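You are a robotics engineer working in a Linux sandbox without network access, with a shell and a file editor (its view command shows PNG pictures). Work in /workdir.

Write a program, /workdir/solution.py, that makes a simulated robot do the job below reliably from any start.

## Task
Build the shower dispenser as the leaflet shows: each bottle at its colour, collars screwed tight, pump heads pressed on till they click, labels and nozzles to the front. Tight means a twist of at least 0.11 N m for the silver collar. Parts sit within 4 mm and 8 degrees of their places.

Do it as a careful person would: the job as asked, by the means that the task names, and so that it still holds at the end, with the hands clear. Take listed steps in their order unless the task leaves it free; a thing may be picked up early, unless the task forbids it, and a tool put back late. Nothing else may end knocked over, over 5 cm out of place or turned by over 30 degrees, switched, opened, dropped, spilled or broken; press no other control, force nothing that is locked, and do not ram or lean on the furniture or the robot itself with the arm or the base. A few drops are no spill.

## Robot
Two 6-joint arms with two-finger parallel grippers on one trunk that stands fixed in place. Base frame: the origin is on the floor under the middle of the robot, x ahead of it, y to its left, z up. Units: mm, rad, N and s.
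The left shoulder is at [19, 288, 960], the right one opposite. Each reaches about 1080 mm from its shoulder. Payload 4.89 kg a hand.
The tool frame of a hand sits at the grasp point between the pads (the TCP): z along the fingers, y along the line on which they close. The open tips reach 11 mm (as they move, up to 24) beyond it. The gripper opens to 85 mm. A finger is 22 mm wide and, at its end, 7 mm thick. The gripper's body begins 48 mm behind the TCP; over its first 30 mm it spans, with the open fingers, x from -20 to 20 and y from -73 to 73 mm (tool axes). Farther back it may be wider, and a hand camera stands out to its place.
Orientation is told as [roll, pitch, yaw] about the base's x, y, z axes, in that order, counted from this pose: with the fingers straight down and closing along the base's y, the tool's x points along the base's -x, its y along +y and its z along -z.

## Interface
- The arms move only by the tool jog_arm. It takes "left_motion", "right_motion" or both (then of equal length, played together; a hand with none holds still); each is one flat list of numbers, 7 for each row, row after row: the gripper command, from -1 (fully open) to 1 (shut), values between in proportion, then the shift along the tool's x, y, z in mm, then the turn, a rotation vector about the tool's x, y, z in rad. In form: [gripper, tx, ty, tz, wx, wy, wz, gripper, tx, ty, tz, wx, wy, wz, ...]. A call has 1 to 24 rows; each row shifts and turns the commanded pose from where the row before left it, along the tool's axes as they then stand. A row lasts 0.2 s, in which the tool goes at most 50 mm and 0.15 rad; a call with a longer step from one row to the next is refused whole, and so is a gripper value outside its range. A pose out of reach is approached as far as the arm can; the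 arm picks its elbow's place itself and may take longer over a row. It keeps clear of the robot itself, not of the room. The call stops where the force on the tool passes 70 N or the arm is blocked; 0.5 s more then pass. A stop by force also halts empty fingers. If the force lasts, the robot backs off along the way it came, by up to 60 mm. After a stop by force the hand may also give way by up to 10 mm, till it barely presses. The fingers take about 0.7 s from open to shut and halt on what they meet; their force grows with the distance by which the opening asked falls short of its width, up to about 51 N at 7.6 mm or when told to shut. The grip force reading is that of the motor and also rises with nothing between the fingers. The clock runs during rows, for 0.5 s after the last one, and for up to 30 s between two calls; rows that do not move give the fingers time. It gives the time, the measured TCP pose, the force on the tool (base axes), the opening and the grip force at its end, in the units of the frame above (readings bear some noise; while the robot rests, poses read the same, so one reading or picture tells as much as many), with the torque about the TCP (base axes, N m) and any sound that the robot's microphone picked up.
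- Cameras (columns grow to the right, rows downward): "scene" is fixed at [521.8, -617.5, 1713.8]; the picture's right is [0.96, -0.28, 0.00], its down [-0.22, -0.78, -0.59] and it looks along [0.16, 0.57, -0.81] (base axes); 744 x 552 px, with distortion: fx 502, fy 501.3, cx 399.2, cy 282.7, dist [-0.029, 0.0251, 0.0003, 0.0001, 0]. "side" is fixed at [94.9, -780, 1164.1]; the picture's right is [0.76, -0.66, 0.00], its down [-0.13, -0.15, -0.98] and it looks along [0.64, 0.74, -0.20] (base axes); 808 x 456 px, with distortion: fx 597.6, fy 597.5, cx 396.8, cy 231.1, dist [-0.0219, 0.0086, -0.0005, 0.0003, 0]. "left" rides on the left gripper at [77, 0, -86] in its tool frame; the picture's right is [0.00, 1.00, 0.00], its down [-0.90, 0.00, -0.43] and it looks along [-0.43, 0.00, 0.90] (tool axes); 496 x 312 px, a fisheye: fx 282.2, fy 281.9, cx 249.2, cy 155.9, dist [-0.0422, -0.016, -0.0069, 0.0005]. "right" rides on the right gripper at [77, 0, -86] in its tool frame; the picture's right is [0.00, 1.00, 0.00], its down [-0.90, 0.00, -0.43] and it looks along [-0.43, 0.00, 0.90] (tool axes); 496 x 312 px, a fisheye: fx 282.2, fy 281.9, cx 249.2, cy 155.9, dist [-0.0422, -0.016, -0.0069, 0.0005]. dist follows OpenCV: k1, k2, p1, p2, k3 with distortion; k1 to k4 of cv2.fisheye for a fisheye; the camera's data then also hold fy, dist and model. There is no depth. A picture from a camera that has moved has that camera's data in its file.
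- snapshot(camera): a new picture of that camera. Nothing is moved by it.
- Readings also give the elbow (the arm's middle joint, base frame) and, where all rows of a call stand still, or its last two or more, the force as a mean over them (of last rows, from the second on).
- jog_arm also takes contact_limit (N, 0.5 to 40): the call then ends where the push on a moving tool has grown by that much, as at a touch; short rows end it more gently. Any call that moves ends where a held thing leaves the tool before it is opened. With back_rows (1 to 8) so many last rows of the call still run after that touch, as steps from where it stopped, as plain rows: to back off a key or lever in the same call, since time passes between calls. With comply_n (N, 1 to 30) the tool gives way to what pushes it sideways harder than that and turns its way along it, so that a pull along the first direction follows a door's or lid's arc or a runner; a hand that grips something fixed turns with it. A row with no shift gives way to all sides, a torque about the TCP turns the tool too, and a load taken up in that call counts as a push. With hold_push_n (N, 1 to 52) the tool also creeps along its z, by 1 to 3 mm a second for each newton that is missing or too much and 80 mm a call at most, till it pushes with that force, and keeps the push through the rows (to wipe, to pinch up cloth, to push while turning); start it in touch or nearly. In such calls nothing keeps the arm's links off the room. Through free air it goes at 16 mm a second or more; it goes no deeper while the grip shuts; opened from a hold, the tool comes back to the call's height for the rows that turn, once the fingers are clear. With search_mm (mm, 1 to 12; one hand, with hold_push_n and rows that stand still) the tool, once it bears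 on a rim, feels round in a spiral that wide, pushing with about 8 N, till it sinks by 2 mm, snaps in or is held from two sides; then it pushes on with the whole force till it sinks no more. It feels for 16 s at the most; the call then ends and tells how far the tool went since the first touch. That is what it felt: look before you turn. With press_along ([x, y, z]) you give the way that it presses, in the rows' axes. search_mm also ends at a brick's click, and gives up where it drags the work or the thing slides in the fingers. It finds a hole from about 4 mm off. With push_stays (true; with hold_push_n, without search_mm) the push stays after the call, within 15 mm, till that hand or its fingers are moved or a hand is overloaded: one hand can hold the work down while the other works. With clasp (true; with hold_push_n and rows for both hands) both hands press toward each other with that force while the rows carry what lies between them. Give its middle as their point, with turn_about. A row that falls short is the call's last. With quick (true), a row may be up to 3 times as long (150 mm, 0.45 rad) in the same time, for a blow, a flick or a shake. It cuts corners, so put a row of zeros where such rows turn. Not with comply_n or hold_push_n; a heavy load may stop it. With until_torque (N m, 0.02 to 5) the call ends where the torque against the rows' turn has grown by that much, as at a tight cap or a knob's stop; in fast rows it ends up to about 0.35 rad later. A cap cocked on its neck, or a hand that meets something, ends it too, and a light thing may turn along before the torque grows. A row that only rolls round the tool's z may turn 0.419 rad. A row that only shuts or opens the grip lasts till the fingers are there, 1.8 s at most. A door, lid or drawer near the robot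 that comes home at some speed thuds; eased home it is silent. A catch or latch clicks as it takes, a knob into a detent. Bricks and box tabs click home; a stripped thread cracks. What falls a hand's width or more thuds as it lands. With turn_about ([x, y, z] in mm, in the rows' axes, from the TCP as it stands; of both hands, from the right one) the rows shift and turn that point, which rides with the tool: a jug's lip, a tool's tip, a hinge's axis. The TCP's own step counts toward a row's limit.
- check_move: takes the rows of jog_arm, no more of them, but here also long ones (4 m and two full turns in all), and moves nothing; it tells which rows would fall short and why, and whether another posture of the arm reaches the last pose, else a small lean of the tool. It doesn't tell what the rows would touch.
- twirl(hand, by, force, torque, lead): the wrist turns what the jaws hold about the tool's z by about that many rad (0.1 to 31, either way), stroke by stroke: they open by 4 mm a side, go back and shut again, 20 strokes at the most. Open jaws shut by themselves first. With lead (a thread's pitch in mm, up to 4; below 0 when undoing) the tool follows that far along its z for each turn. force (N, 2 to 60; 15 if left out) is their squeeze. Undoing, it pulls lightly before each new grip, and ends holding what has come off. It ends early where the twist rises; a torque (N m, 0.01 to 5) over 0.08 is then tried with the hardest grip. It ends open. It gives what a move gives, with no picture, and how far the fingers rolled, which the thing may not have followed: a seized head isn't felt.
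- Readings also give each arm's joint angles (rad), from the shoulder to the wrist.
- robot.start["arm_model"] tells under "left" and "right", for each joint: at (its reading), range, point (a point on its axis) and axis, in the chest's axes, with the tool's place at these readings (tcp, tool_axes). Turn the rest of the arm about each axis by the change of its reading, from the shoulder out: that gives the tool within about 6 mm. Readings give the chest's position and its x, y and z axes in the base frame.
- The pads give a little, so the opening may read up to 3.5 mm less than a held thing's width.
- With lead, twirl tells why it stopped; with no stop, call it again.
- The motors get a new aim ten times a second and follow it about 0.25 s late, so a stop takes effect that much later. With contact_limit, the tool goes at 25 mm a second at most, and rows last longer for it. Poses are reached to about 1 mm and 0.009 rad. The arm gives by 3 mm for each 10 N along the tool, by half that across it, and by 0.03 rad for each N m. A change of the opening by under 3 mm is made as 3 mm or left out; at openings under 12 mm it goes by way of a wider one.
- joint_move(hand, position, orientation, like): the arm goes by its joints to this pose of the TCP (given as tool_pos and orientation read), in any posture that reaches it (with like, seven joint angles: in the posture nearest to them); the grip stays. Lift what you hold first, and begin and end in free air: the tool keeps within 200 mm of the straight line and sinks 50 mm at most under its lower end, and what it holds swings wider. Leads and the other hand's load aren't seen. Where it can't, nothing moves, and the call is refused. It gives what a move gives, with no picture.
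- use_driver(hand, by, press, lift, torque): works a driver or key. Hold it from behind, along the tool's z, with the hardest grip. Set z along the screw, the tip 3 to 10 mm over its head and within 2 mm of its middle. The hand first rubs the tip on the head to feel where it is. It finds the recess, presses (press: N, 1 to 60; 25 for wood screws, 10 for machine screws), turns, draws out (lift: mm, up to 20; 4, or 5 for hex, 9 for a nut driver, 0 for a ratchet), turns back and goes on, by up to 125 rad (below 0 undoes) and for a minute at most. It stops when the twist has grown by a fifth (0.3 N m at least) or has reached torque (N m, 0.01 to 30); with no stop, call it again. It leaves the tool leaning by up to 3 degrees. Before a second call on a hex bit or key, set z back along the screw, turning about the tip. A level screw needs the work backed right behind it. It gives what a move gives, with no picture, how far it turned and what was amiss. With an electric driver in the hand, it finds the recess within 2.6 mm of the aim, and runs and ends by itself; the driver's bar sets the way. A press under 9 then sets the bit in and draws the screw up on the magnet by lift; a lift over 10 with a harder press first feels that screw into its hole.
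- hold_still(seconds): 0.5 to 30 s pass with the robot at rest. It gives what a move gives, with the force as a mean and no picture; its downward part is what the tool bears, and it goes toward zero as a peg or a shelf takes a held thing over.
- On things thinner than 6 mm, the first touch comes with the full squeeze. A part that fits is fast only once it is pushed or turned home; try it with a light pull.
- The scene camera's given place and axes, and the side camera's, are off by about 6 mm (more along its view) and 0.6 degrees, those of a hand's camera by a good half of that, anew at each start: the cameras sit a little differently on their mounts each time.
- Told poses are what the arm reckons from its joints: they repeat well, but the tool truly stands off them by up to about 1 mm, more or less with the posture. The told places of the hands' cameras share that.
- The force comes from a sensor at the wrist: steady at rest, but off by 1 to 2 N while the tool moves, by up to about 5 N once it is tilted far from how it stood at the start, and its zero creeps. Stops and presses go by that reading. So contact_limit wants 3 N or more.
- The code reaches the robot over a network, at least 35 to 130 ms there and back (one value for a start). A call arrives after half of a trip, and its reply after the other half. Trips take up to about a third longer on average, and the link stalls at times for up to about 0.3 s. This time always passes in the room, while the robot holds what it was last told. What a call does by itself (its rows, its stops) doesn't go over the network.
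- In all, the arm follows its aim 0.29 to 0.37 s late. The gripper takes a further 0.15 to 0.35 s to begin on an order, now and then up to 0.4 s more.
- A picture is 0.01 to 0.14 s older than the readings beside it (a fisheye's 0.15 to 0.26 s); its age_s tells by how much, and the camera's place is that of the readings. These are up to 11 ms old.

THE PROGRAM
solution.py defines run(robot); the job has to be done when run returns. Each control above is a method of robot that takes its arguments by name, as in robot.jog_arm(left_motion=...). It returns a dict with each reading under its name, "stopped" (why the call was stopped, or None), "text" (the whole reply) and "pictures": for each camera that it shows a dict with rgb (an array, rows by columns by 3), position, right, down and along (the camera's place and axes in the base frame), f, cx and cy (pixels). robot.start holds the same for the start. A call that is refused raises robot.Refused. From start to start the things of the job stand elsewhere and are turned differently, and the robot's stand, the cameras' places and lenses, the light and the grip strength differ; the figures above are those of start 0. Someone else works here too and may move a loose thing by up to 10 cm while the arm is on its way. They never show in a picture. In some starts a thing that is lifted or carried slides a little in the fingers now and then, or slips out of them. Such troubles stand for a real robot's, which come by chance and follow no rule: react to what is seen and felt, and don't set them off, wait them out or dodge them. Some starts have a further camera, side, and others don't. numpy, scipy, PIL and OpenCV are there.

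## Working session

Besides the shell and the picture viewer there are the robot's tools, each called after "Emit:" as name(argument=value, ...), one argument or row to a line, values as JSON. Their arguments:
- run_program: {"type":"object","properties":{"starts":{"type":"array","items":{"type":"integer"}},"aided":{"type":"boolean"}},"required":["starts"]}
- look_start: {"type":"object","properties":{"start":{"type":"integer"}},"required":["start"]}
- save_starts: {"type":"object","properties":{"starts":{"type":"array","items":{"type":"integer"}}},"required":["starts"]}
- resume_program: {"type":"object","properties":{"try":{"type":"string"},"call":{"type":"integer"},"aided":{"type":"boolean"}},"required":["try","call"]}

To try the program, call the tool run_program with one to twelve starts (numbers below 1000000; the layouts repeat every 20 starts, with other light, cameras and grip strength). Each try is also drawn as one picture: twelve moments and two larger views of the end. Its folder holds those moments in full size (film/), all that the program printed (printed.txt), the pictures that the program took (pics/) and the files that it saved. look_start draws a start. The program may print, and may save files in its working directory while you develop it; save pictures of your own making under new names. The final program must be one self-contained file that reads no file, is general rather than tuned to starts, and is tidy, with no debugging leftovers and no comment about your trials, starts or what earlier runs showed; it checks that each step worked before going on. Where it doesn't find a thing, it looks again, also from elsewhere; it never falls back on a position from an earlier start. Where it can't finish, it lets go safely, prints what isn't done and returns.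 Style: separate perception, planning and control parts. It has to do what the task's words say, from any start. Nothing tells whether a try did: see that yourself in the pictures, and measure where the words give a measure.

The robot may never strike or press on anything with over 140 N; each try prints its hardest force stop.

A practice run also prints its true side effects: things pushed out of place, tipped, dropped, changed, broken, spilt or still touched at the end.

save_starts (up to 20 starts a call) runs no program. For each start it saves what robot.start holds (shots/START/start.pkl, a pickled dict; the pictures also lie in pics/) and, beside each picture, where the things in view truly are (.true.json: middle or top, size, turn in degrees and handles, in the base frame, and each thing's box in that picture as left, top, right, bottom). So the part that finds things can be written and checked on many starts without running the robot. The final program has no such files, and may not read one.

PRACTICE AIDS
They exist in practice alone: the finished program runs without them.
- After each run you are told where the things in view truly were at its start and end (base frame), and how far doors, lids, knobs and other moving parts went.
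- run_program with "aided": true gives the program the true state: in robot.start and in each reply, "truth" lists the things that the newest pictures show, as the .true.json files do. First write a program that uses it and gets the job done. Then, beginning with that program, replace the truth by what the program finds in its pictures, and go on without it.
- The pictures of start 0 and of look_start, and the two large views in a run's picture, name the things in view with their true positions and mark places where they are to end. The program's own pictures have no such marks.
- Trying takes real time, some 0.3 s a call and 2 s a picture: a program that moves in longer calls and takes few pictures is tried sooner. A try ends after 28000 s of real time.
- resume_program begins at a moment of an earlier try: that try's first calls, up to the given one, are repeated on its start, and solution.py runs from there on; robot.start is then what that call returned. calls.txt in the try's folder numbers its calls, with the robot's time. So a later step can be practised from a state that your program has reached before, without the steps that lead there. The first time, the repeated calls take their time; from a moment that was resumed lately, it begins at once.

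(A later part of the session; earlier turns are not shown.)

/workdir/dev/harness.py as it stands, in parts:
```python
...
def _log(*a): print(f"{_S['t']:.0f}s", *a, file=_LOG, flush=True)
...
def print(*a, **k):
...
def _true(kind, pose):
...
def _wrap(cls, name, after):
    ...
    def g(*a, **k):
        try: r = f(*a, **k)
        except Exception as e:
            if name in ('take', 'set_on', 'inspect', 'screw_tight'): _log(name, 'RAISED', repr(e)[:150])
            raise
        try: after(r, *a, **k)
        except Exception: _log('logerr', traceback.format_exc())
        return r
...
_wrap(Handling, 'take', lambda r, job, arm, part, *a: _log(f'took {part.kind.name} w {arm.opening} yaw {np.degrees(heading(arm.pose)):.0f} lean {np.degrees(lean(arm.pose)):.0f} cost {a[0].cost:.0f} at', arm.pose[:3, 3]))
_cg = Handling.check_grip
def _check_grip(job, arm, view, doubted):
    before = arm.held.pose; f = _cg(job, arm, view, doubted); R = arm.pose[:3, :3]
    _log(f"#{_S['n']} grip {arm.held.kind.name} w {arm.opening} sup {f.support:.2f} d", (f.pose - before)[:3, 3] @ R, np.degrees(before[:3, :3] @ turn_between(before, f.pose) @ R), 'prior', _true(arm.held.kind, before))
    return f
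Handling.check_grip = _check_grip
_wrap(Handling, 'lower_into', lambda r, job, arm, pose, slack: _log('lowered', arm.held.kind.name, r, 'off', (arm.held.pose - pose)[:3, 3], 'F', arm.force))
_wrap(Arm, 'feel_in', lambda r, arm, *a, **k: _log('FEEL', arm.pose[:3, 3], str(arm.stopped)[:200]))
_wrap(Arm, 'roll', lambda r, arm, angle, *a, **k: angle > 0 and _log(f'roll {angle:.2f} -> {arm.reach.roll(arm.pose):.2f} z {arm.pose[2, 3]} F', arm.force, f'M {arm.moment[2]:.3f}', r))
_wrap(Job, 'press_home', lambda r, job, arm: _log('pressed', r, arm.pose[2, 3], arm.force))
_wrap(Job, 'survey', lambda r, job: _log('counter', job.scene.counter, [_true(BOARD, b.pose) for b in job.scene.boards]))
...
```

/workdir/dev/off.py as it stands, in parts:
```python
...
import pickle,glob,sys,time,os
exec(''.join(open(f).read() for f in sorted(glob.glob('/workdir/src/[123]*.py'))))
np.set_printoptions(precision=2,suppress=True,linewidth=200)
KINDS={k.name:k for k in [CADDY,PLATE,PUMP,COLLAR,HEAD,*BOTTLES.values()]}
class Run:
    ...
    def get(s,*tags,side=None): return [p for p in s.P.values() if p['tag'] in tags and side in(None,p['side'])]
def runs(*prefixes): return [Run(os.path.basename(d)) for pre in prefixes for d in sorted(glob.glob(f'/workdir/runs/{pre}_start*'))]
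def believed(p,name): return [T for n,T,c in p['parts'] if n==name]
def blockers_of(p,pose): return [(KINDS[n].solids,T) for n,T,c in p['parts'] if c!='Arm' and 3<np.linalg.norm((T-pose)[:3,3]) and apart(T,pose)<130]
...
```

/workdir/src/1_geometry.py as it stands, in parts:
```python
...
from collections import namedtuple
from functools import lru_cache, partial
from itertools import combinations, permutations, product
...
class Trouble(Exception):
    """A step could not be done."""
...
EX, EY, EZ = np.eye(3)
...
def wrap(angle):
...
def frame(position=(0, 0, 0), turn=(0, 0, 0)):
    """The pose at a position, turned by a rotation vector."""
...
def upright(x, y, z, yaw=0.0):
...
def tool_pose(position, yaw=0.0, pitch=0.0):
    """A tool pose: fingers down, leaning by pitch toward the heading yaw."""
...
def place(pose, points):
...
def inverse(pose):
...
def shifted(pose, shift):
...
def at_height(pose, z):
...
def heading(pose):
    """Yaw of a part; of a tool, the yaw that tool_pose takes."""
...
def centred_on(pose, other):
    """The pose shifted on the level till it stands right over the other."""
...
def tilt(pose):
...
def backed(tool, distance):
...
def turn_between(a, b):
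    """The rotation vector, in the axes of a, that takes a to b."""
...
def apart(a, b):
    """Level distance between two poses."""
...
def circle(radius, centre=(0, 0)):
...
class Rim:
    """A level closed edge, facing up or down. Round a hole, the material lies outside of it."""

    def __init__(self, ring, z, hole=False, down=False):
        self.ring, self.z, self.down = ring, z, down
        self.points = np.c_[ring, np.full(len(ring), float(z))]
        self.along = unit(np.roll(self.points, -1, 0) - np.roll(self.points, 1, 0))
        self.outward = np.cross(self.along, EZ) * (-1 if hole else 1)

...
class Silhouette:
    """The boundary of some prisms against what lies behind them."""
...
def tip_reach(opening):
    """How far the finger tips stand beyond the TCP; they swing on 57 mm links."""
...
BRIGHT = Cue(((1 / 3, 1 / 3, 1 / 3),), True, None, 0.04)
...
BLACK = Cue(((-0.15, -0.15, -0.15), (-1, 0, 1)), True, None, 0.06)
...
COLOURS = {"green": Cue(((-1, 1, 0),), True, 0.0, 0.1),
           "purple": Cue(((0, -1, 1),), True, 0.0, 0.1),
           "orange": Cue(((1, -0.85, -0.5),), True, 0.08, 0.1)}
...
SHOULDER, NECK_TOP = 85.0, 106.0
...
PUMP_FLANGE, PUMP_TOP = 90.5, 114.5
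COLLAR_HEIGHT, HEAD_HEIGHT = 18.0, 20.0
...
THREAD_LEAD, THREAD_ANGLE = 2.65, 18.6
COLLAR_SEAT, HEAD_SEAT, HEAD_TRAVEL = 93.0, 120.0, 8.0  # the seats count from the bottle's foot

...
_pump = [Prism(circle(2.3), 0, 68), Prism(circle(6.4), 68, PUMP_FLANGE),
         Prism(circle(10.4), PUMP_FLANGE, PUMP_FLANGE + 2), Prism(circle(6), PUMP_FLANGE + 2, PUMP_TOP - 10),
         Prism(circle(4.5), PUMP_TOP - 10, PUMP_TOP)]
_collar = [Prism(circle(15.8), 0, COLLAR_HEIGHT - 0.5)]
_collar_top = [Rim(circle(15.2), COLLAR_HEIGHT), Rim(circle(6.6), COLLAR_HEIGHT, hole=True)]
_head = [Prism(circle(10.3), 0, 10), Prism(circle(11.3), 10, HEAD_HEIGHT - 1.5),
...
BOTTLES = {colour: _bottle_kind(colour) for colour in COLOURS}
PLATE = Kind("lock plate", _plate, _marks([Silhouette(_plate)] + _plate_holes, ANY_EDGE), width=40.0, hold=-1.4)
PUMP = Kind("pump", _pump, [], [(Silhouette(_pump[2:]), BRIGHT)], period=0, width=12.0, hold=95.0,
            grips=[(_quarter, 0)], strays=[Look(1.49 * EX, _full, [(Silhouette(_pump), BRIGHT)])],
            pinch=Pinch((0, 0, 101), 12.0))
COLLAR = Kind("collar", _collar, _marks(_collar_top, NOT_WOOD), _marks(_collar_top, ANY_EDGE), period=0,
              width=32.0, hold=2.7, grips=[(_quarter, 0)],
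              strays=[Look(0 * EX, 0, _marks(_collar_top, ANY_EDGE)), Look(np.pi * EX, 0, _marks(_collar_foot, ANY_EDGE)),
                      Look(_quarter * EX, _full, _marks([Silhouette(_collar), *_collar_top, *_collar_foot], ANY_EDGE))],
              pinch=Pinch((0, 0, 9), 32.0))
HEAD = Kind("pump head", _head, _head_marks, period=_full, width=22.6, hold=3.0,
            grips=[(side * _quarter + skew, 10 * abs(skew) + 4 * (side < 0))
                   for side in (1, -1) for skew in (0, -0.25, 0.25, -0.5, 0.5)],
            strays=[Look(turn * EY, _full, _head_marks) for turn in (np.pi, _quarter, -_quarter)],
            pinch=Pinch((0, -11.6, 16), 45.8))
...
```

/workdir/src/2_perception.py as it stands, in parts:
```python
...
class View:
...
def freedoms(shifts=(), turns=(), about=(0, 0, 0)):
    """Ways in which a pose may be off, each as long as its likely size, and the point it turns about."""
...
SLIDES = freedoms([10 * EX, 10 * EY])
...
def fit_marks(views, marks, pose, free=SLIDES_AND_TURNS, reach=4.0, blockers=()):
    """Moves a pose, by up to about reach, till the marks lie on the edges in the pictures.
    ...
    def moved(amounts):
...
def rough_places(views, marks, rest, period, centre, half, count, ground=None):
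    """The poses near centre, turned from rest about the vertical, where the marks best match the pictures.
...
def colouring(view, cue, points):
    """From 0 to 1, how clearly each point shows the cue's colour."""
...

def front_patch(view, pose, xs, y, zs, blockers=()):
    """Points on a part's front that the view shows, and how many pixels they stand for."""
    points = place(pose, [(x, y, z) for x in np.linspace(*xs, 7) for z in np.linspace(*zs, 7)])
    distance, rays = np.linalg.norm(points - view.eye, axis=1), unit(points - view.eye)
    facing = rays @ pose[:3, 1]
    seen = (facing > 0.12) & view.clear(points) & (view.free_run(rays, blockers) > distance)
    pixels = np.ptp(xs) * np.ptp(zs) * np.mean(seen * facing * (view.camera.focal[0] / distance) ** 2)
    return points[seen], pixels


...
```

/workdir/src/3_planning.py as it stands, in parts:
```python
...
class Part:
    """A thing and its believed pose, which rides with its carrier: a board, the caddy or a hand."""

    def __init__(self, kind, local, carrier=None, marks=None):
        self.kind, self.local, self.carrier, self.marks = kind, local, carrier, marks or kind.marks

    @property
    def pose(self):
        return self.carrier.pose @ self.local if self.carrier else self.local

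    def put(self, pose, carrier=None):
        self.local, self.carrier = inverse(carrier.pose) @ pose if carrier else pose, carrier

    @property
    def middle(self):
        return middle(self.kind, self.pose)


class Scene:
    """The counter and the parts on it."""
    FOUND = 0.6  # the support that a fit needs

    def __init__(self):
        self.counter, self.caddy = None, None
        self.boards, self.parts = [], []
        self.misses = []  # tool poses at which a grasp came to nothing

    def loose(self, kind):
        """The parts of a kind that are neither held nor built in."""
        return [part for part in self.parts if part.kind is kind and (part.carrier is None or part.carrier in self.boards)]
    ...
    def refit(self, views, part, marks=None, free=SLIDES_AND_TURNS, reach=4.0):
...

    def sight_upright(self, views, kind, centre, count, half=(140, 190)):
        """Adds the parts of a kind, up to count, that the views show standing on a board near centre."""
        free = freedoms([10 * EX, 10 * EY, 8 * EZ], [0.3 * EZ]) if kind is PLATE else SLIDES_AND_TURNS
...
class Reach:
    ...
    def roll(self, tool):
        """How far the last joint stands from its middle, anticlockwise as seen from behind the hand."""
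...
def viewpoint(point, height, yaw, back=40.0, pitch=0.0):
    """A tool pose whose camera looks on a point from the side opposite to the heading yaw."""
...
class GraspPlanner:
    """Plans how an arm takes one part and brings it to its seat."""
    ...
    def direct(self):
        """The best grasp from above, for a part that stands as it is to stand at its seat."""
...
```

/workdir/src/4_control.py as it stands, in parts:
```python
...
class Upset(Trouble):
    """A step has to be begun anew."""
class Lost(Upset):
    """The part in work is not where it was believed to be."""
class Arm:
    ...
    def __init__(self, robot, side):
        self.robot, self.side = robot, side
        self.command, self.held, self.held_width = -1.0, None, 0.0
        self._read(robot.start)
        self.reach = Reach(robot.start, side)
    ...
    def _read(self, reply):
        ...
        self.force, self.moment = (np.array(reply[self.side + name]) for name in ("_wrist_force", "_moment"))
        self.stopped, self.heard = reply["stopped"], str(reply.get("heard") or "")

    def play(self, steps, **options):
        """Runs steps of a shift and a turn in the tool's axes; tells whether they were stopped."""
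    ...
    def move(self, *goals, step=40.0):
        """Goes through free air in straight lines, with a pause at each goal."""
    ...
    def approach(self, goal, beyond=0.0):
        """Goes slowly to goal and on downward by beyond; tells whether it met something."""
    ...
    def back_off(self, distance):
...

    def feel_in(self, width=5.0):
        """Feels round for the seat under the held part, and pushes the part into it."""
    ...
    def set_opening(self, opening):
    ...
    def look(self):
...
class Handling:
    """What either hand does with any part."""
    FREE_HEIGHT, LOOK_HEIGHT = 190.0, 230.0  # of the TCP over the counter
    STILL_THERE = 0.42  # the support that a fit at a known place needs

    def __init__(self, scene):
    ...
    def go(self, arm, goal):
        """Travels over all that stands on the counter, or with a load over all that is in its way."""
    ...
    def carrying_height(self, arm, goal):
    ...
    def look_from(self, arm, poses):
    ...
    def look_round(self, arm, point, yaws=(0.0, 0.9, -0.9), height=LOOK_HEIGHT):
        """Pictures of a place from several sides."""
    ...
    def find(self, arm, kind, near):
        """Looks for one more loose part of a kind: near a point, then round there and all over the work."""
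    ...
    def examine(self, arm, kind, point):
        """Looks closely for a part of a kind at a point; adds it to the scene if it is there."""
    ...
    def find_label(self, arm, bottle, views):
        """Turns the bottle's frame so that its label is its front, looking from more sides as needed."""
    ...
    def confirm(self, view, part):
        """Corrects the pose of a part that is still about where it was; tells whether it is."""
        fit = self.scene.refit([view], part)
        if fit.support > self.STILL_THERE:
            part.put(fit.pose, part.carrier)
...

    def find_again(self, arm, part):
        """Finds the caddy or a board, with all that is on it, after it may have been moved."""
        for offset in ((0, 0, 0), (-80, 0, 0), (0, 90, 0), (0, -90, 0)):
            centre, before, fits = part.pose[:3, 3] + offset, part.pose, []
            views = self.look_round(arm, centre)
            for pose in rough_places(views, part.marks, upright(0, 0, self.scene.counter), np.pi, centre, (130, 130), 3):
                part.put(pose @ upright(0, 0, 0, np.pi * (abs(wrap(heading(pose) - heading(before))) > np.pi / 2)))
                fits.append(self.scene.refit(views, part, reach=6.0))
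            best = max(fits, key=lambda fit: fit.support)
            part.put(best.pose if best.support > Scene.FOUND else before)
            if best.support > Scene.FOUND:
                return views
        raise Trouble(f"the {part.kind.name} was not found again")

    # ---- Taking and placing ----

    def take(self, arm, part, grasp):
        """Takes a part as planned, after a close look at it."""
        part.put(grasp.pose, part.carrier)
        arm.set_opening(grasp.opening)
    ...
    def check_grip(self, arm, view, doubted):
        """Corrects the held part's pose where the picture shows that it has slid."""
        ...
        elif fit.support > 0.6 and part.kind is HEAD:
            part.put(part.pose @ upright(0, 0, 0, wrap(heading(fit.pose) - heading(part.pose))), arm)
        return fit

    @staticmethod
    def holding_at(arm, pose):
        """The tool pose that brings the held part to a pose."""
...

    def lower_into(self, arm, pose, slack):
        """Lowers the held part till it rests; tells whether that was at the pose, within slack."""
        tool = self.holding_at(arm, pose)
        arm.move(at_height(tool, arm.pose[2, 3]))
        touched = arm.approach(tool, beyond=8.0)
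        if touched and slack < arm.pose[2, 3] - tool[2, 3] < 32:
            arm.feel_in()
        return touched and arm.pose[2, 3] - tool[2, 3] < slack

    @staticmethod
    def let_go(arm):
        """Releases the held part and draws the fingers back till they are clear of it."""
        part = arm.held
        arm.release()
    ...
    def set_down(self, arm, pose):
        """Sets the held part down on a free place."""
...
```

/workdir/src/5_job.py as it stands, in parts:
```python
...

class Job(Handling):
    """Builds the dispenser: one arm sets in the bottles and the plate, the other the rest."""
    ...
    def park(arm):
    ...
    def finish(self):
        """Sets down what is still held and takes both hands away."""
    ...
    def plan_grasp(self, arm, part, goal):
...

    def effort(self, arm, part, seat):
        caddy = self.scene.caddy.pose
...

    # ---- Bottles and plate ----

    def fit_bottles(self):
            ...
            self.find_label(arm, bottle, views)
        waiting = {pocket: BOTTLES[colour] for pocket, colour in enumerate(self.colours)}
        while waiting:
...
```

```bash
cd /workdir
sed -i 's/_collar_top = \[Rim(circle(15.2), COLLAR_HEIGHT),/_collar_top = [Rim(circle(15.8), COLLAR_HEIGHT - 0.8),/' src/1_geometry.py
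cat > dev/seated.py <<'EOF'
exec(open('/workdir/dev/off.py').read())
def seat(p,k,h): return believed(p,'caddy')[0]@upright((k-1)*60,0,10+h)
PF=freedoms([3*EX,3*EY,3*EZ],[.05*EX,.05*EZ])
pm={'all':PLATE.marks,'black':[(Silhouette(_plate),BLACK)]}
stem=[(Silhouette(_pump[3:]),BRIGHT)]
from collections import defaultdict
R=defaultdict(list)
def cover(p,T):
    v=p['v']; out=[]
    for n,B,c in p['parts']:
        if 'bottle' in n and c=='Part':
            pts=place(B,[(x,y,SHOULDER) for x in (-16,16) for y in (-14,-7,0,7)])
            out.append(np.median(colouring(v,KINDS[n].marks[0][1],pts)))
    return max(out),min(out)
def pale(p,T):
    v=p['v']; n,B=min([(n,B) for n,B,c in p['parts'] if 'bottle' in n],key=lambda e:apart(e[1],T))
    pts=place(B,Rim(circle(9),NECK_TOP).points); return np.mean(colouring(v,KINDS[n].marks[0][1],pts))
for r in runs(*sys.argv[1:]):
    a=r.get('fit_bottles-inspect'); b=r.get('fit_plate-inspect'); c=r.get('fit_pumps-inspect')
    for tag,ps in (('absent',a[-1:]),('present',b[:1])):
        for p in ps:
            T=seat(p,1,SHOULDER)
            for k,m in pm.items(): R['plate',k,tag].append(fit_marks([p['v']],m,T,PF,4.,blockers_of(p,T)).support)
            R['plate','cover',tag].append(cover(p,T)[0 if tag=='present' else 1])
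    for tag,ps in (('absent',b[:1]),('present',c)):
        for p in ps:
            k=min(range(3),key=lambda k:apart(seat(p,k,0),p['tool'])); T=seat(p,k,15.5)
            B=min([B for n,B,c in p['parts'] if 'bottle' in n],key=lambda B:apart(B,T)); T=centred_on(T,B)
            for kk,m in (('top',PUMP.top),('stem',stem)): R['pump',kk,tag].append(fit_marks([p['v']],m,T,SLIDES,4.).support)
            R['pump','pale',tag].append(pale(p,T))
            if tag=='present':
                R['collar','top','absent'].append(fit_marks([p['v']],COLLAR.top,centred_on(seat(p,k,101),B),SLIDES,4.).support)
                R['head','','absent'].append(fit_marks([p['v']],HEAD.marks,centred_on(seat(p,k,128),B),SLIDES_AND_TURNS,4.).support)
for k,a in sorted(R.items()): print(k,len(a),np.percentile(a,[0,10,50,90,100]))
EOF
python dev/seated.py 009 011; grep -h "refit .* top sup" runs/009_start*/log.txt runs/011_start*/log.txt | sed -E 's/.*refit (.*) top sup ([0-9.]+) n([0-9]+).*/\1 \2 \3/' | sed -E 's/^(green|purple|orange) //' | python -c "
import sys,numpy as np,collections
D=collections.defaultdict(list)
for l in sys.stdin:
    k,s,n=l.split()
    if int(n): D[k].append(float(s))
for k,a in D.items(): print(k,len(a),np.sort(a)[:10],np.median(a))"
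```

```text
('collar', 'top', 'absent') 36 [0.34 0.36 0.41 0.45 0.48]
('head', '', 'absent') 36 [0.14 0.14 0.18 0.2  0.27]
('plate', 'all', 'absent') 16 [0.38 0.4  0.47 0.5  0.54]
('plate', 'all', 'present') 13 [0.76 0.79 0.82 0.86 0.87]
('plate', 'black', 'absent') 16 [0.28 0.32 0.34 0.43 0.55]
('plate', 'black', 'present') 13 [0.79 0.83 0.89 0.91 0.94]
('plate', 'cover', 'absent') 16 [0.   0.41 1.   1.   1.  ]
('plate', 'cover', 'present') 13 [0.03 0.18 0.31 0.41 0.51]
('pump', 'pale', 'absent') 13 [1. 1. 1. 1. 1.]
('pump', 'pale', 'present') 36 [0.   0.   0.16 0.3  0.38]
('pump', 'stem', 'absent') 13 [0.19 0.21 0.28 0.45 0.47]
('pump', 'stem', 'present') 36 [0.25 0.38 0.46 0.53 0.59]
('pump', 'top', 'absent') 13 [0.5  0.54 0.59 0.63 0.68]
('pump', 'top', 'present') 36 [0.52 0.67 0.76 0.84 0.9 ]
bottle 64 [0.72 0.75 0.81 0.82 0.85 0.88 0.89 0.89 0.91 0.91] 0.975
pump 73 [0.14 0.52 0.62 0.64 0.66 0.68 0.7  0.7  0.71 0.72] 0.82
collar 35 [0.36 0.37 0.42 0.64 0.67 0.7  0.7  0.71 0.71 0.73] 0.77
```

```bash
cd /workdir && cat > /tmp/ed.py <<'EOF'
import re
def sub(path, old, new, count=1):
    s = open(path).read()
    assert s.count(old) >= 1, (path, old[:60])
    assert count != 1 or s.count(old) == 1, ('many', path, old[:60])
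    open(path, 'w').write(s.replace(old, new))
def between(path, start, end, new):
    s = open(path).read()
    i = s.index(start); j = s.index(end, i) if end else len(s)
    open(path, 'w').write(s[:i] + new + s[j:])
G, P, L, C, J = ['/workdir/src/' + n for n in ('1_geometry.py', '2_perception.py', '3_planning.py', '4_control.py', '5_job.py')]
EOF
cp /tmp/ed.py dev/ed.py; cp -r src /tmp/src_011
cat > /tmp/e.py <<'EOF'
exec(open('/workdir/dev/ed.py').read())
# ---- perception
sub(P, '''def front_patch(''', '''def neck_shows(view, pump):
    """Tells whether a bottle's bare neck shows where a pump's flange is to cover it."""
    ring = place(pump, Rim(circle(9), PUMP_FLANGE).points)
    return max(colouring(view, cue, ring).mean() for cue in COLOURS.values()) > 0.7


def front_patch(''')
sub(L, '''    def sight_upright(self''', '''    def sight_seated(self, views, part):
        """The part's pose, if the views show it at its place in the caddy; else None."""
        kind, expected = part.kind, part.pose
        if kind is PLATE:
            fit, needed = self.refit(views, part, kind.marks, freedoms([3 * EX, 3 * EY, 3 * EZ], [0.05 * EX, 0.05 * EZ])), 0.64
        elif kind.period == 0:
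            fit, needed = self.refit(views, part, kind.top, SLIDES), self.FOUND if kind is COLLAR else self.STILL_THERE
        else:
            fit, needed = self.refit(views, part, kind.marks), 0.5 if kind is HEAD else self.STILL_THERE
        if kind is HEAD and fit.support < 0.68:
            turned = [Part(kind, expected @ upright(0, 0, 0, turn)) for turn in np.arange(1, 18) * np.pi / 9]
            fit = max([fit] + [fit_marks(views, kind.marks, other.pose) for other in turned], key=lambda fit: fit.support)
        near = apart(fit.pose, expected) < 4.5 and abs(fit.pose[2, 3] - expected[2, 3]) < 6
        return fit.pose if near and fit.support > needed and not (kind is PUMP and neck_shows(views[-1], expected)) else None

    def sight_upright(self''')
sub(L, '''            turned = [Part(kind, expected @ upright(0, 0, 0, turn)) for turn in np.arange(1, 18) * np.pi / 9]
            fit = max([fit] + [fit_marks(views, kind.marks, other.pose) for other in turned], key=lambda fit: fit.support)
''', '''            turned = [fit_marks(views, kind.marks, expected @ upright(0, 0, 0, k * np.pi / 9)) for k in range(1, 18)]
            fit = max([fit] + turned, key=lambda fit: fit.support)
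''')
sub(L, '''    FOUND = 0.6  # the support that a fit needs
''', '''    FOUND, STILL_THERE = 0.6, 0.42  # the support that a fit needs: anywhere, and at a known place
''')
# ---- control
sub(C, '''    STILL_THERE = 0.42  # the support that a fit at a known place needs
''', '''    PROBES = ((0, 0), (1.6, 0), (-1.6, 0), (0, 1.6), (0, -1.6), (3.2, 0), (-3.2, 0))  # across and along the closing line
''')
sub(C, 'self.STILL_THERE', 'Scene.STILL_THERE', 0)
sub(C, '''        self.command, self.held, self.held_width = -1.0, None, 0.0
''', '''        self.command, self.held, self.held_width, self.clicked = -1.0, None, 0.0, False
''')
sub(C, '''        self.stopped, self.heard = reply["stopped"], str(reply.get("heard") or "")
''', '''        self.stopped = reply["stopped"]
        self.clicked |= any(sound in str(reply.get("heard")) for sound in ("snap", "click"))
''')
between(C, '    def feel_in(', '    @property\n    def roll_left', '''    def press(self, force, travel):
        """Presses ahead, ever harder, till a click, the force or the travel is reached; then eases off."""
        start, unloaded, asked, gone = self.pose, self.force, 0.0, 0.0
        while not self.clicked and (unloaded - self.force) @ start[:3, 2] < force and gone < travel and asked - gone < 42:
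            if self.play([(0, 0, 2.5, 0, 0, 0)]):
                return
            asked, gone = asked + 2.5, (inverse(start) @ self.pose)[2, 3]
        self.play([(0, 0, gone - asked, 0, 0, 0), np.zeros(6)])

''')
between(C, '    def find_again(', '    # ---- Taking and placing', '''    def find_again(self, arm, part):
        """Finds the caddy or a board, with all that is on it, after it may have been moved."""
        before, fits = part.pose, []
        for offset in ((0, 0, 0), (-80, 0, 0), (0, 90, 0), (0, -90, 0)):
            centre = before[:3, 3] + offset
            views = self.look_round(arm, centre)
            for pose in rough_places(views, part.marks, upright(0, 0, self.scene.counter), np.pi, centre, (130, 130), 3):
                part.put(pose @ upright(0, 0, 0, np.pi * (abs(wrap(heading(pose) - heading(before))) > np.pi / 2)))
                fits.append((self.scene.refit(views, part, reach=6.0), views))
            best, views = max(fits, key=lambda entry: entry[0].support)
            if best.support > Scene.FOUND:
                break
        if best.support < Scene.STILL_THERE:
            part.put(before)
            raise Trouble(f"the {part.kind.name} was not found again")
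        part.put(best.pose)
        return views

''')
between(C, '    def lower_into(', '    @staticmethod\n    def let_go', '''    def lower_into(self, arm, pose, slack):
        """Lowers the held part till it rests, probing round where it catches; tells whether it came to the pose."""
        aimed, height = self.holding_at(arm, pose), arm.pose[2, 3]
        for offset in self.PROBES:
            tool = shifted(aimed, place(upright(0, 0, 0, heading(aimed)), (*offset, 0)))
            arm.move(*[at_height(arm.pose, height)] * any(offset), at_height(tool, height))
            touched = arm.approach(tool, beyond=8.0)
            above, height = arm.pose[2, 3] - tool[2, 3], arm.pose[2, 3] + 3
            if not touched or not slack < above < 32:
                return touched and above <= slack
        return False

''')
sub(C, '''            part.put(part.pose @ upright(0, 0, 0, wrap(heading(fit.pose) - heading(part.pose))), arm)
        return fit
''', '''            part.put(part.pose @ upright(0, 0, 0, wrap(heading(fit.pose) - heading(part.pose))), arm)
''')
# ---- job
between(J, '''class Job(Handling):''', '    def __init__', '''# How a part goes in. landing: where it first rests, in the caddy's frame. below: the parts at which
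# it is aimed. peek: the shift from which those can be seen past it. slack: how much higher it may
# come to rest. finish: what is done with it from there on.
Fitting = namedtuple("Fitting", "kind landing below peek slack finish")


class Job(Handling):
    """Builds the dispenser: one arm sets in the bottles and the plate, the other the rest."""
    ATTEMPTS = 9
    SEATED, TIGHT = 0.11, 0.185  # N m: at which a collar is felt to seat, and to which it is tightened
    GRIP_PRESS, TIP_PRESS = 21.0, 54.0  # N: the most with which a head is pressed in the grip, and by the finger tips

''')
between(J, '    def effort(self', '    # ---- Bottles and plate', '''    def effort(self, arm, part, landing):
        caddy = self.scene.caddy.pose
        grasp = GraspPlanner(self.scene, arm.reach, part, caddy @ landing).direct()
        return (100 if grasp is None else grasp.cost) + 0.05 * apart(part.pose, caddy)

    def choose(self, arm, fitting):
        """The loose part of the kind that is the handiest; it is looked for if none is known."""
        board = self.bottle_board if arm is self.bottle_arm else self.pump_board
        if not self.scene.loose(fitting.kind) and not self.find(arm, fitting.kind, board.pose[:3, 3]):
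            raise Trouble(f"no {fitting.kind.name} was found")
        return min(self.scene.loose(fitting.kind), key=lambda part: self.effort(arm, part, fitting.landing))

    def build_in(self, arm, fitting):
        """Brings a loose part to its landing and finishes it there; starts anew after an upset."""
        part = None
        for _ in range(self.ATTEMPTS):
            part = part or self.choose(arm, fitting)
            try:
                if part.carrier is self.scene.caddy or self.bring(arm, part, fitting):
                    fitting.finish(arm, part, fitting)
                    return part
                part = self.look_afresh(arm, part)
            except Upset as upset:
                print(f"Starting anew: {upset}.")
                part = self.recover(arm, part, fitting, isinstance(upset, Lost))
        raise Trouble(f"a {fitting.kind.name} could not be built in")

    def bring(self, arm, part, fitting):
        """Takes a part to its landing and keeps hold of it; False if it had to be set down on the way."""
        caddy = self.scene.caddy
        grasp, self.taken_from = self.plan_grasp(arm, part, caddy.pose @ fitting.landing), part.pose
        self.take(arm, part, grasp)
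        if grasp.stopover is not None:
            print(f"Setting the {part.kind.name} down to take it anew.")
            self.set_down(arm, grasp.stopover)
            return False
        for attempt in range(3):
            if self.lower_into(arm, self.aim(arm, fitting, attempt > 0), fitting.slack):
                return True
            print(f"The {part.kind.name} did not go home.")
            arm.move(at_height(arm.pose, self.carrying_height(arm, arm.pose)), step=20.0)
            self.find_again(arm, caddy)
        raise Upset(f"the {part.kind.name} would not go home")

    def aim(self, arm, fitting, doubted):
        """Brings the held part near its landing and looks; gives where the landing lies on the parts below."""
        caddy, landing = self.scene.caddy, fitting.landing
        for looks_left in (2, 1, 0):
            over = self.holding_at(arm, caddy.pose @ landing)
            over = at_height(over, self.carrying_height(arm, over))
            self.go(arm, shifted(over, caddy.pose[:3, :3] @ fitting.peek))
            view = arm.look()
            if self.confirm(view, caddy) and self.refine(view, fitting.below) or not looks_left:
                break
            self.find_again(arm, caddy)
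        self.check_grip(arm, view, doubted)
        centre = np.mean([part.local[:3, 3] for part in fitting.below] or [landing[:3, 3]], axis=0)
        return caddy.pose @ shifted(landing, (centre - landing[:3, 3]) * (1, 1, 0))

    def refine(self, view, parts):
        """Corrects the places of built-in parts by their tops; tells whether those in view were there."""
        fits = [self.scene.refit([view], part, part.kind.top, freedoms([1.5 * EX, 1.5 * EY]), reach=2.5) for part in parts]
        for part, fit in zip(parts, fits):
            if fit.support > 0.5:
                part.put(fit.pose, self.scene.caddy)
        return max((fit.support for fit in fits if fit.edges), default=1) > 0.5

    def leave(self, arm, part, seat):
        """Lets go of a part that is now one with the caddy."""
        if arm.held:
            self.let_go(arm)
        part.local, part.carrier, part.marks = seat, self.scene.caddy, part.kind.marks

    def inspect(self, arm, part):
        """Looks, from more sides if need be, whether a part is at its place in the caddy; gives the views if so."""
        scene, views = self.scene, []
        side = heading(scene.caddy.pose) if part.kind is HEAD else 0.0
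        for turn in (0.0, 0.8, -0.8):
            views += self.look_from(arm, [viewpoint(part.pose[:3, 3], scene.counter + 200, side + turn, 0)])
            if not self.confirm(views[-1], scene.caddy) or turn < 0:
                views = self.find_again(arm, scene.caddy) + views[-1:]
            pose = scene.sight_seated(views, part)
            if pose is not None:
                part.put(pose, scene.caddy)
                return views
        return None

    def verify(self, arm, part):
        """Makes sure that a part has stayed at its place in the caddy; gives the views that show it."""
        views = self.inspect(arm, part)
        if not views:
            part.put(part.pose)
            raise Lost(f"the {part.kind.name} is not at its seat")
        return views

    # ---- Recovering ----

    def recover(self, arm, part, fitting, lost):
        """Frees the hand and gives the part as it now lies; None if it is not to be found."""
        scene = self.scene
        if arm.held:
            self.set_down(arm, self.taken_from)
            if part.kind is not PUMP or tilt(self.taken_from) > 0.02:
                return self.look_afresh(arm, part)
            part.put(self.taken_from, self.pump_board)
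        elif lost and not (self.in_holder(arm, part) if part.carrier else self.has_landed(arm, part, fitting.landing)):
            scene.parts.remove(part)
            return self.find(arm, part.kind, part.middle)
        return part

    def look_afresh(self, arm, part):
        self.scene.parts.remove(part)
        return self.examine(arm, part.kind, part.middle) or self.find(arm, part.kind, part.middle)

    def in_holder(self, arm, pump):
        """Finds the pump's board again and tells whether the pump stands in its holder."""
        self.find_again(arm, pump.carrier)
        views = self.look_round(arm, pump.pose[:3, 3], height=self.FREE_HEIGHT)
        fit = self.scene.refit(views, pump, PUMP.top, SLIDES)
        if fit.support > Scene.STILL_THERE:
            pump.put(fit.pose, pump.carrier)
        return fit.support > Scene.STILL_THERE

    def has_landed(self, arm, part, landing):
        """Tells whether a part that was lost near its landing has dropped on to it."""
        lost_at = part.pose
        if apart(lost_at, self.scene.caddy.pose @ landing) < 45:
            self.leave(arm, part, landing)
            if self.inspect(arm, part):
                part.put(part.pose, None if part.kind is COLLAR else part.carrier)
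                return True
        part.put(lost_at)
        return False

''')
between(J, '        waiting = {pocket', None, '''        waiting = {pocket: Fitting(BOTTLES[colour], self.seat(pocket, 0), [], (0, 0, 0), 14, self.finish_bottle)
                   for pocket, colour in enumerate(self.colours)}
        while waiting:
            pocket = min(waiting, key=lambda pocket: min(
                [self.effort(arm, part, self.seat(pocket, 0)) for part in scene.loose(waiting[pocket].kind)], default=0))
            self.stacks[pocket].append(self.build_in(arm, waiting.pop(pocket)))

    def finish_bottle(self, arm, bottle, fitting):
        self.leave(arm, bottle, fitting.landing)
        views, front = self.verify(arm, bottle), bottle.pose
        self.find_label(arm, bottle, views)
        if abs(wrap(heading(bottle.pose) - heading(front))) > 0.1:
            raise Upset(f"the label of the {bottle.kind.name} is not at the front")
        bottle.put(front, self.scene.caddy)

    def fit_plate(self):
        bottles = [stack[0] for stack in self.stacks.values()]
        self.build_in(self.bottle_arm, Fitting(PLATE, self.seat(1, SHOULDER), bottles, (0, -70, 10), 6, self.finish_plate))
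        self.park(self.bottle_arm)

    def finish_plate(self, arm, plate, fitting):
        self.leave(arm, plate, fitting.landing)
        self.verify(arm, plate)
        plate.local = fitting.landing

    # ---- Pumps, collars and heads ----

    def top_each_bottle(self, kind, height, peek, slack, finish):
        """Builds a part in on each bottle, the farthest first, which leaves the hand most room."""
        for pocket in sorted(self.stacks, key=lambda pocket: -apart(self.stacks[pocket][0].pose, self.pump_board.pose)):
            stack = self.stacks[pocket]
            stack.append(self.build_in(self.pump_arm, Fitting(kind, self.seat(pocket, height), stack[-1:], peek, slack, finish)))

    def fit_pumps(self):
        centre = self.pump_board.pose[:3, 3]
        views = self.look_round(self.pump_arm, centre)
        self.confirm(views[0], self.pump_board)
        for kind in (COLLAR, HEAD):
            self.scene.sight_upright(views, kind, centre, 3)
        self.top_each_bottle(PUMP, NECK_TOP - PUMP_FLANGE, (0, 0, 0), 10, self.finish_pump)

    def finish_pump(self, arm, pump, fitting):
        self.leave(arm, pump, centred_on(fitting.landing, fitting.below[0].local))
        self.verify(arm, pump)

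    def fit_collars(self):
        self.top_each_bottle(COLLAR, COLLAR_SEAT + COLLAR_TRAVEL, (0, 15, 18), 5, self.finish_collar)

    def finish_collar(self, arm, collar, fitting):
        pump = fitting.below[0]
        self.screw_tight(arm, pump.pose)
        self.leave(arm, collar, centred_on(shifted(fitting.landing, -COLLAR_TRAVEL * EZ), pump.local))

    def screw_tight(self, arm, axis):
        """Screws the held collar down stroke by stroke, slowly near its seat, and tightens it."""
        turned, unloaded = 0.0, arm.moment[2]
        while turned < THREAD_ANGLE + 9:
            free_run = THREAD_ANGLE - 0.6 - turned
            fast = free_run > 0.1
            if arm.roll_left < (0.5 if fast else 1.7) or apart(arm.pose, axis) > 2.2:
                unloaded = self.regrip(arm, axis)
            before = arm.roll_left
            seated = arm.roll(min(before, free_run if fast else 1.2), 0.3 if fast else 0.06, THREAD_LEAD,
                              until_torque=self.SEATED)
            tight = seated and self.tighten(arm, unloaded)
            turned += before - arm.roll_left
            if tight and turned < THREAD_ANGLE - 4:
                raise Trouble("a collar jammed before it was down")
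            if tight:
                return
        raise Trouble("a collar did not get tight")

    def tighten(self, arm, unloaded):
        """Turns on in small steps; tells whether the twist then grew to tight."""
        twists = [0.0]
        while arm.roll_left > 0 and len(twists) < 24:
            arm.roll(0.025)
            twists.append(arm.moment[2] - unloaded)
            if np.mean(twists[-2:]) > self.TIGHT or twists[-1] > 1.3 * self.TIGHT:
                return True
        return False

    @staticmethod
    def regrip(arm, axis):
        """Opens the fingers a little, winds the wrist back over the axis and takes hold again; gives the unloaded twist."""
        part, arm.held = arm.held, None
        arm.set_opening(part.kind.width + 10)
        unloaded = arm.moment[2]
        arm.roll(arm.roll_left - 2 * arm.ROLL_RANGE)
        if apart(arm.pose, axis) > 1.2:
            arm.move(centred_on(arm.pose, axis))
        unloaded = (unloaded + arm.moment[2]) / 2
        arm.set_opening(0)
        arm.held = part
        return unloaded

    def fit_heads(self):
        self.top_each_bottle(HEAD, HEAD_SEAT + HEAD_TRAVEL, (0, 15, 18), 7, self.finish_head)

    def finish_head(self, arm, head, fitting):
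        """Presses a head on: in the grip as far as that holds, then with the finger tips."""
        arm.clicked = False
        if arm.held:
            arm.press(self.GRIP_PRESS, HEAD_TRAVEL + 2)
        self.leave(arm, head, centred_on(shifted(fitting.landing, -HEAD_TRAVEL * EZ), fitting.below[0].local))
        if not (arm.clicked or self.press_from_above(arm, head) or self.press_from_above(arm, head)):
            self.verify(arm, head)
            raise Trouble("a pump head did not click home")
        self.true_up(arm, head)

    def press_from_above(self, arm, head):
        """Presses on a head's top with the shut fingers; tells whether it clicked or is right down."""
        home = head.pose @ tool_pose((0, 0, HEAD_HEIGHT + tip_reach(0)), np.pi / 2)
        self.go(arm, backed(home, HEAD_TRAVEL + 14))
        arm.set_opening(0)
        touched = arm.approach(home, beyond=3.0)
        if touched:
            arm.press(self.TIP_PRESS, HEAD_TRAVEL + 2)
        down = touched and abs(arm.pose[2, 3] - home[2, 3]) < 1.8
        arm.move(backed(home, HEAD_TRAVEL + 14), step=20.0)
        return arm.clicked or down

    def true_up(self, arm, head):
        """Looks where a seated head's nozzle points, and turns it to the front if it is off."""
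        for _ in range(4):
            if not self.inspect(arm, head):
                raise Trouble("a pump head can't be made out on its pump")
            if abs(heading(head.local)) < 0.07:
                return
            print("Turning a nozzle to the front.")
            grips = [head.pose @ tool_pose((0, 0, HEAD.hold + tip_reach(HEAD.width)), side * np.pi / 2) for side in (1, -1)]
            tool = min(grips, key=lambda tool: abs(arm.reach.roll(tool) - heading(head.local) / 2))
            arm.set_opening(HEAD.width + 14)
            self.go(arm, backed(tool, 35))
            arm.approach(tool)
            arm.set_opening(0)
            arm.roll(heading(head.local), 0.1, until_torque=0.25)
            arm.set_opening(HEAD.width + 14)
            arm.back_off(45)
            head.local = upright(*head.local[:3, 3])
        raise Trouble("a nozzle could not be turned to the front")


def run(robot):
    job = Job(robot)
    steps = job.steps()
    try:
        while steps:
            steps[0][1]()
            steps.pop(0)
        print("The dispenser is built.")
    except (Trouble, robot.Refused) as trouble:
        print(f"Stopped: {trouble}. Not done: {', '.join(name for name, _ in steps)}.")
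    try:
        job.finish()
    except (Trouble, robot.Refused) as trouble:
        print(f"The hands could not be taken clear: {trouble}.")
''')
sub(G, "COLLAR_SEAT, HEAD_SEAT, HEAD_TRAVEL = 93.0, 120.0, 8.0  # the seats count from the bottle's foot",
 "COLLAR_SEAT, HEAD_SEAT = 93.0, 120.0  # over the bottle's foot\nCOLLAR_TRAVEL, HEAD_TRAVEL = THREAD_LEAD * THREAD_ANGLE / (2 * np.pi), 8.0")
sub(G, "from functools import lru_cache, partial", "from functools import lru_cache")
H='/workdir/dev/harness.py'
sub(H, "('take', 'set_on', 'inspect', 'screw_tight')", "('take', 'bring', 'inspect', 'screw_tight')")
sub(H, "_wrap(Arm, 'feel_in', lambda r, arm, *a, **k: _log('FEEL', arm.pose[:3, 3], str(arm.stopped)[:200]))\n", "_wrap(Arm, 'approach', lambda r, arm, goal, **k: r and arm.pose[2, 3] - goal[2, 3] > 4 and _log('FEEL caught at', (arm.pose - goal)[:3, 3], arm.force))\n_wrap(Scene, 'sight_seated', lambda r, sc, views, part: _log(f\"#{_S['n']} seated {part.kind.name}\", 'NOT' if r is None else _true(part.kind, r)))\n")
sub(H, "_wrap(Job, 'press_home', lambda r, job, arm: _log('pressed', r, arm.pose[2, 3], arm.force))", "_wrap(Arm, 'press', lambda r, arm, f, t: _log('pressed', f, arm.clicked, arm.pose[2, 3], arm.force))")
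between(H, "_cg = Handling.check_grip", "_wrap(Handling, 'lower_into'", '''_cg = Handling.check_grip
def _check_grip(job, arm, view, doubted):
    before = arm.held.pose; _cg(job, arm, view, doubted); R = arm.pose[:3, :3]; after = arm.held.pose
    _log(f"#{_S['n']} grip {arm.held.kind.name} w {arm.opening} sup 1 d", (after - before)[:3, 3] @ R, np.degrees(before[:3, :3] @ turn_between(before, after) @ R), 'after', _true(arm.held.kind, after))
Handling.check_grip = _check_grip
''')
EOF
python /tmp/e.py && ./build.sh dev && python -m pyflakes solution.py 2>&1 | head
cat > /tmp/a.py <<'EOF'
exec(open('/workdir/dev/off.py').read())
for r in runs('010'):
    D=[(l.split('DROP ')[1].split(' [')[0],np.array(l.split('[')[1].split(']')[0].split(),float),int(l.split()[-1])) for l in open(f'/workdir/runs/{r.name}/log.txt') if 'DROP' in l]
    out={}
    for p in r.P.values():
        for x in p['truth'] or []:
            if 'size' in x and x['tilt']>4 and 830<x['centre'][2]<1000 and any(k in x['name'] for k in('head','collar','white pump','bottle','plate')): out[x['name'].split()[-1],tuple(x['centre'])]=x['tilt']
    print(r.name,[(k[0],k[1][2],v) for k,v in sorted(out.items())])
# pump in holder supports
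for r in runs('011'):
    ps=r.get('fit_pumps')
    if not ps: continue
    V=[p['v'] for p in ps]; B=ps[0]['boards'][1]
    a=[fit_marks(V,PUMP.top,B@upright(x,62,10.5),SLIDES).support for x in(-80,0,80)]
    t=r.get('fit_collars-take'); 
    b=[max(fit_marks([p['v']],PUMP.top,B@upright(x,62,10.5),SLIDES).support for x in(-80,0,80)) for p in t]
    c=[fit_marks([p['v']],PUMP.top,min([B@upright(x,62,10.5) for x in(-80,0,80)],key=lambda T:apart(T,p['tool'])),SLIDES).support for p in r.get('fit_pumps-take')]
    print(r.name,np.array(a),'hover',np.array(c),'absent',np.array(b))
EOF
python /tmp/a.py
```

```text
1948 solution.py
python3.13: No module named pyflakes
010_start46 [('bottle', 874.0, 90), ('bottle', 892.0, 58), ('head', 848.0, 180), ('plate', 870.0, 23), ('pump', 853.0, 85), ('pump', 853.0, 85), ('pump', 853.0, 85), ('pump', 857.0, 81), ('pump', 857.0, 81)]
010_start47 [('bottle', 875.0, 82), ('bottle', 875.0, 82), ('bottle', 870.0, 80), ('collar', 847.0, 180), ('collar', 854.0, 90), ('head', 854.0, 28), ('head', 861.0, 15), ('plate', 854.0, 170), ('pump', 853.0, 85), ('pump', 853.0, 85), ('pump', 849.0, 91)]
010_start51 [('bottle', 873.0, 80), ('plate', 859.0, 171), ('plate', 866.0, 106), ('plate', 866.0, 106), ('pump', 854.0, 100), ('pump', 878.0, 118)]
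010_start52 [('bottle', 868.0, 90), ('bottle', 900.0, 104), ('collar', 853.0, 25), ('collar', 858.0, 12), ('plate', 843.0, 10), ('plate', 843.0, 10), ('pump', 853.0, 84)]
011_start44 [0.51 0.69 0.73] hover [0.56 0.75 0.69] absent [0.   0.   0.45]
011_start46 [0.6  0.69 0.65] hover [0.57 0.61 0.42] absent [0.   0.   0.59]
011_start47 [0.46 0.64 0.8 ] hover [0.45 0.55 0.6 ] absent [0.   0.   0.77]
011_start50 [0.61 0.63 0.72] hover [0.58 0.57 0.59] absent [0. 0. 0.]
011_start51 [0.64 0.64 0.68] hover [0.53 0.68 0.56] absent [0.28 0.   0.83]
```

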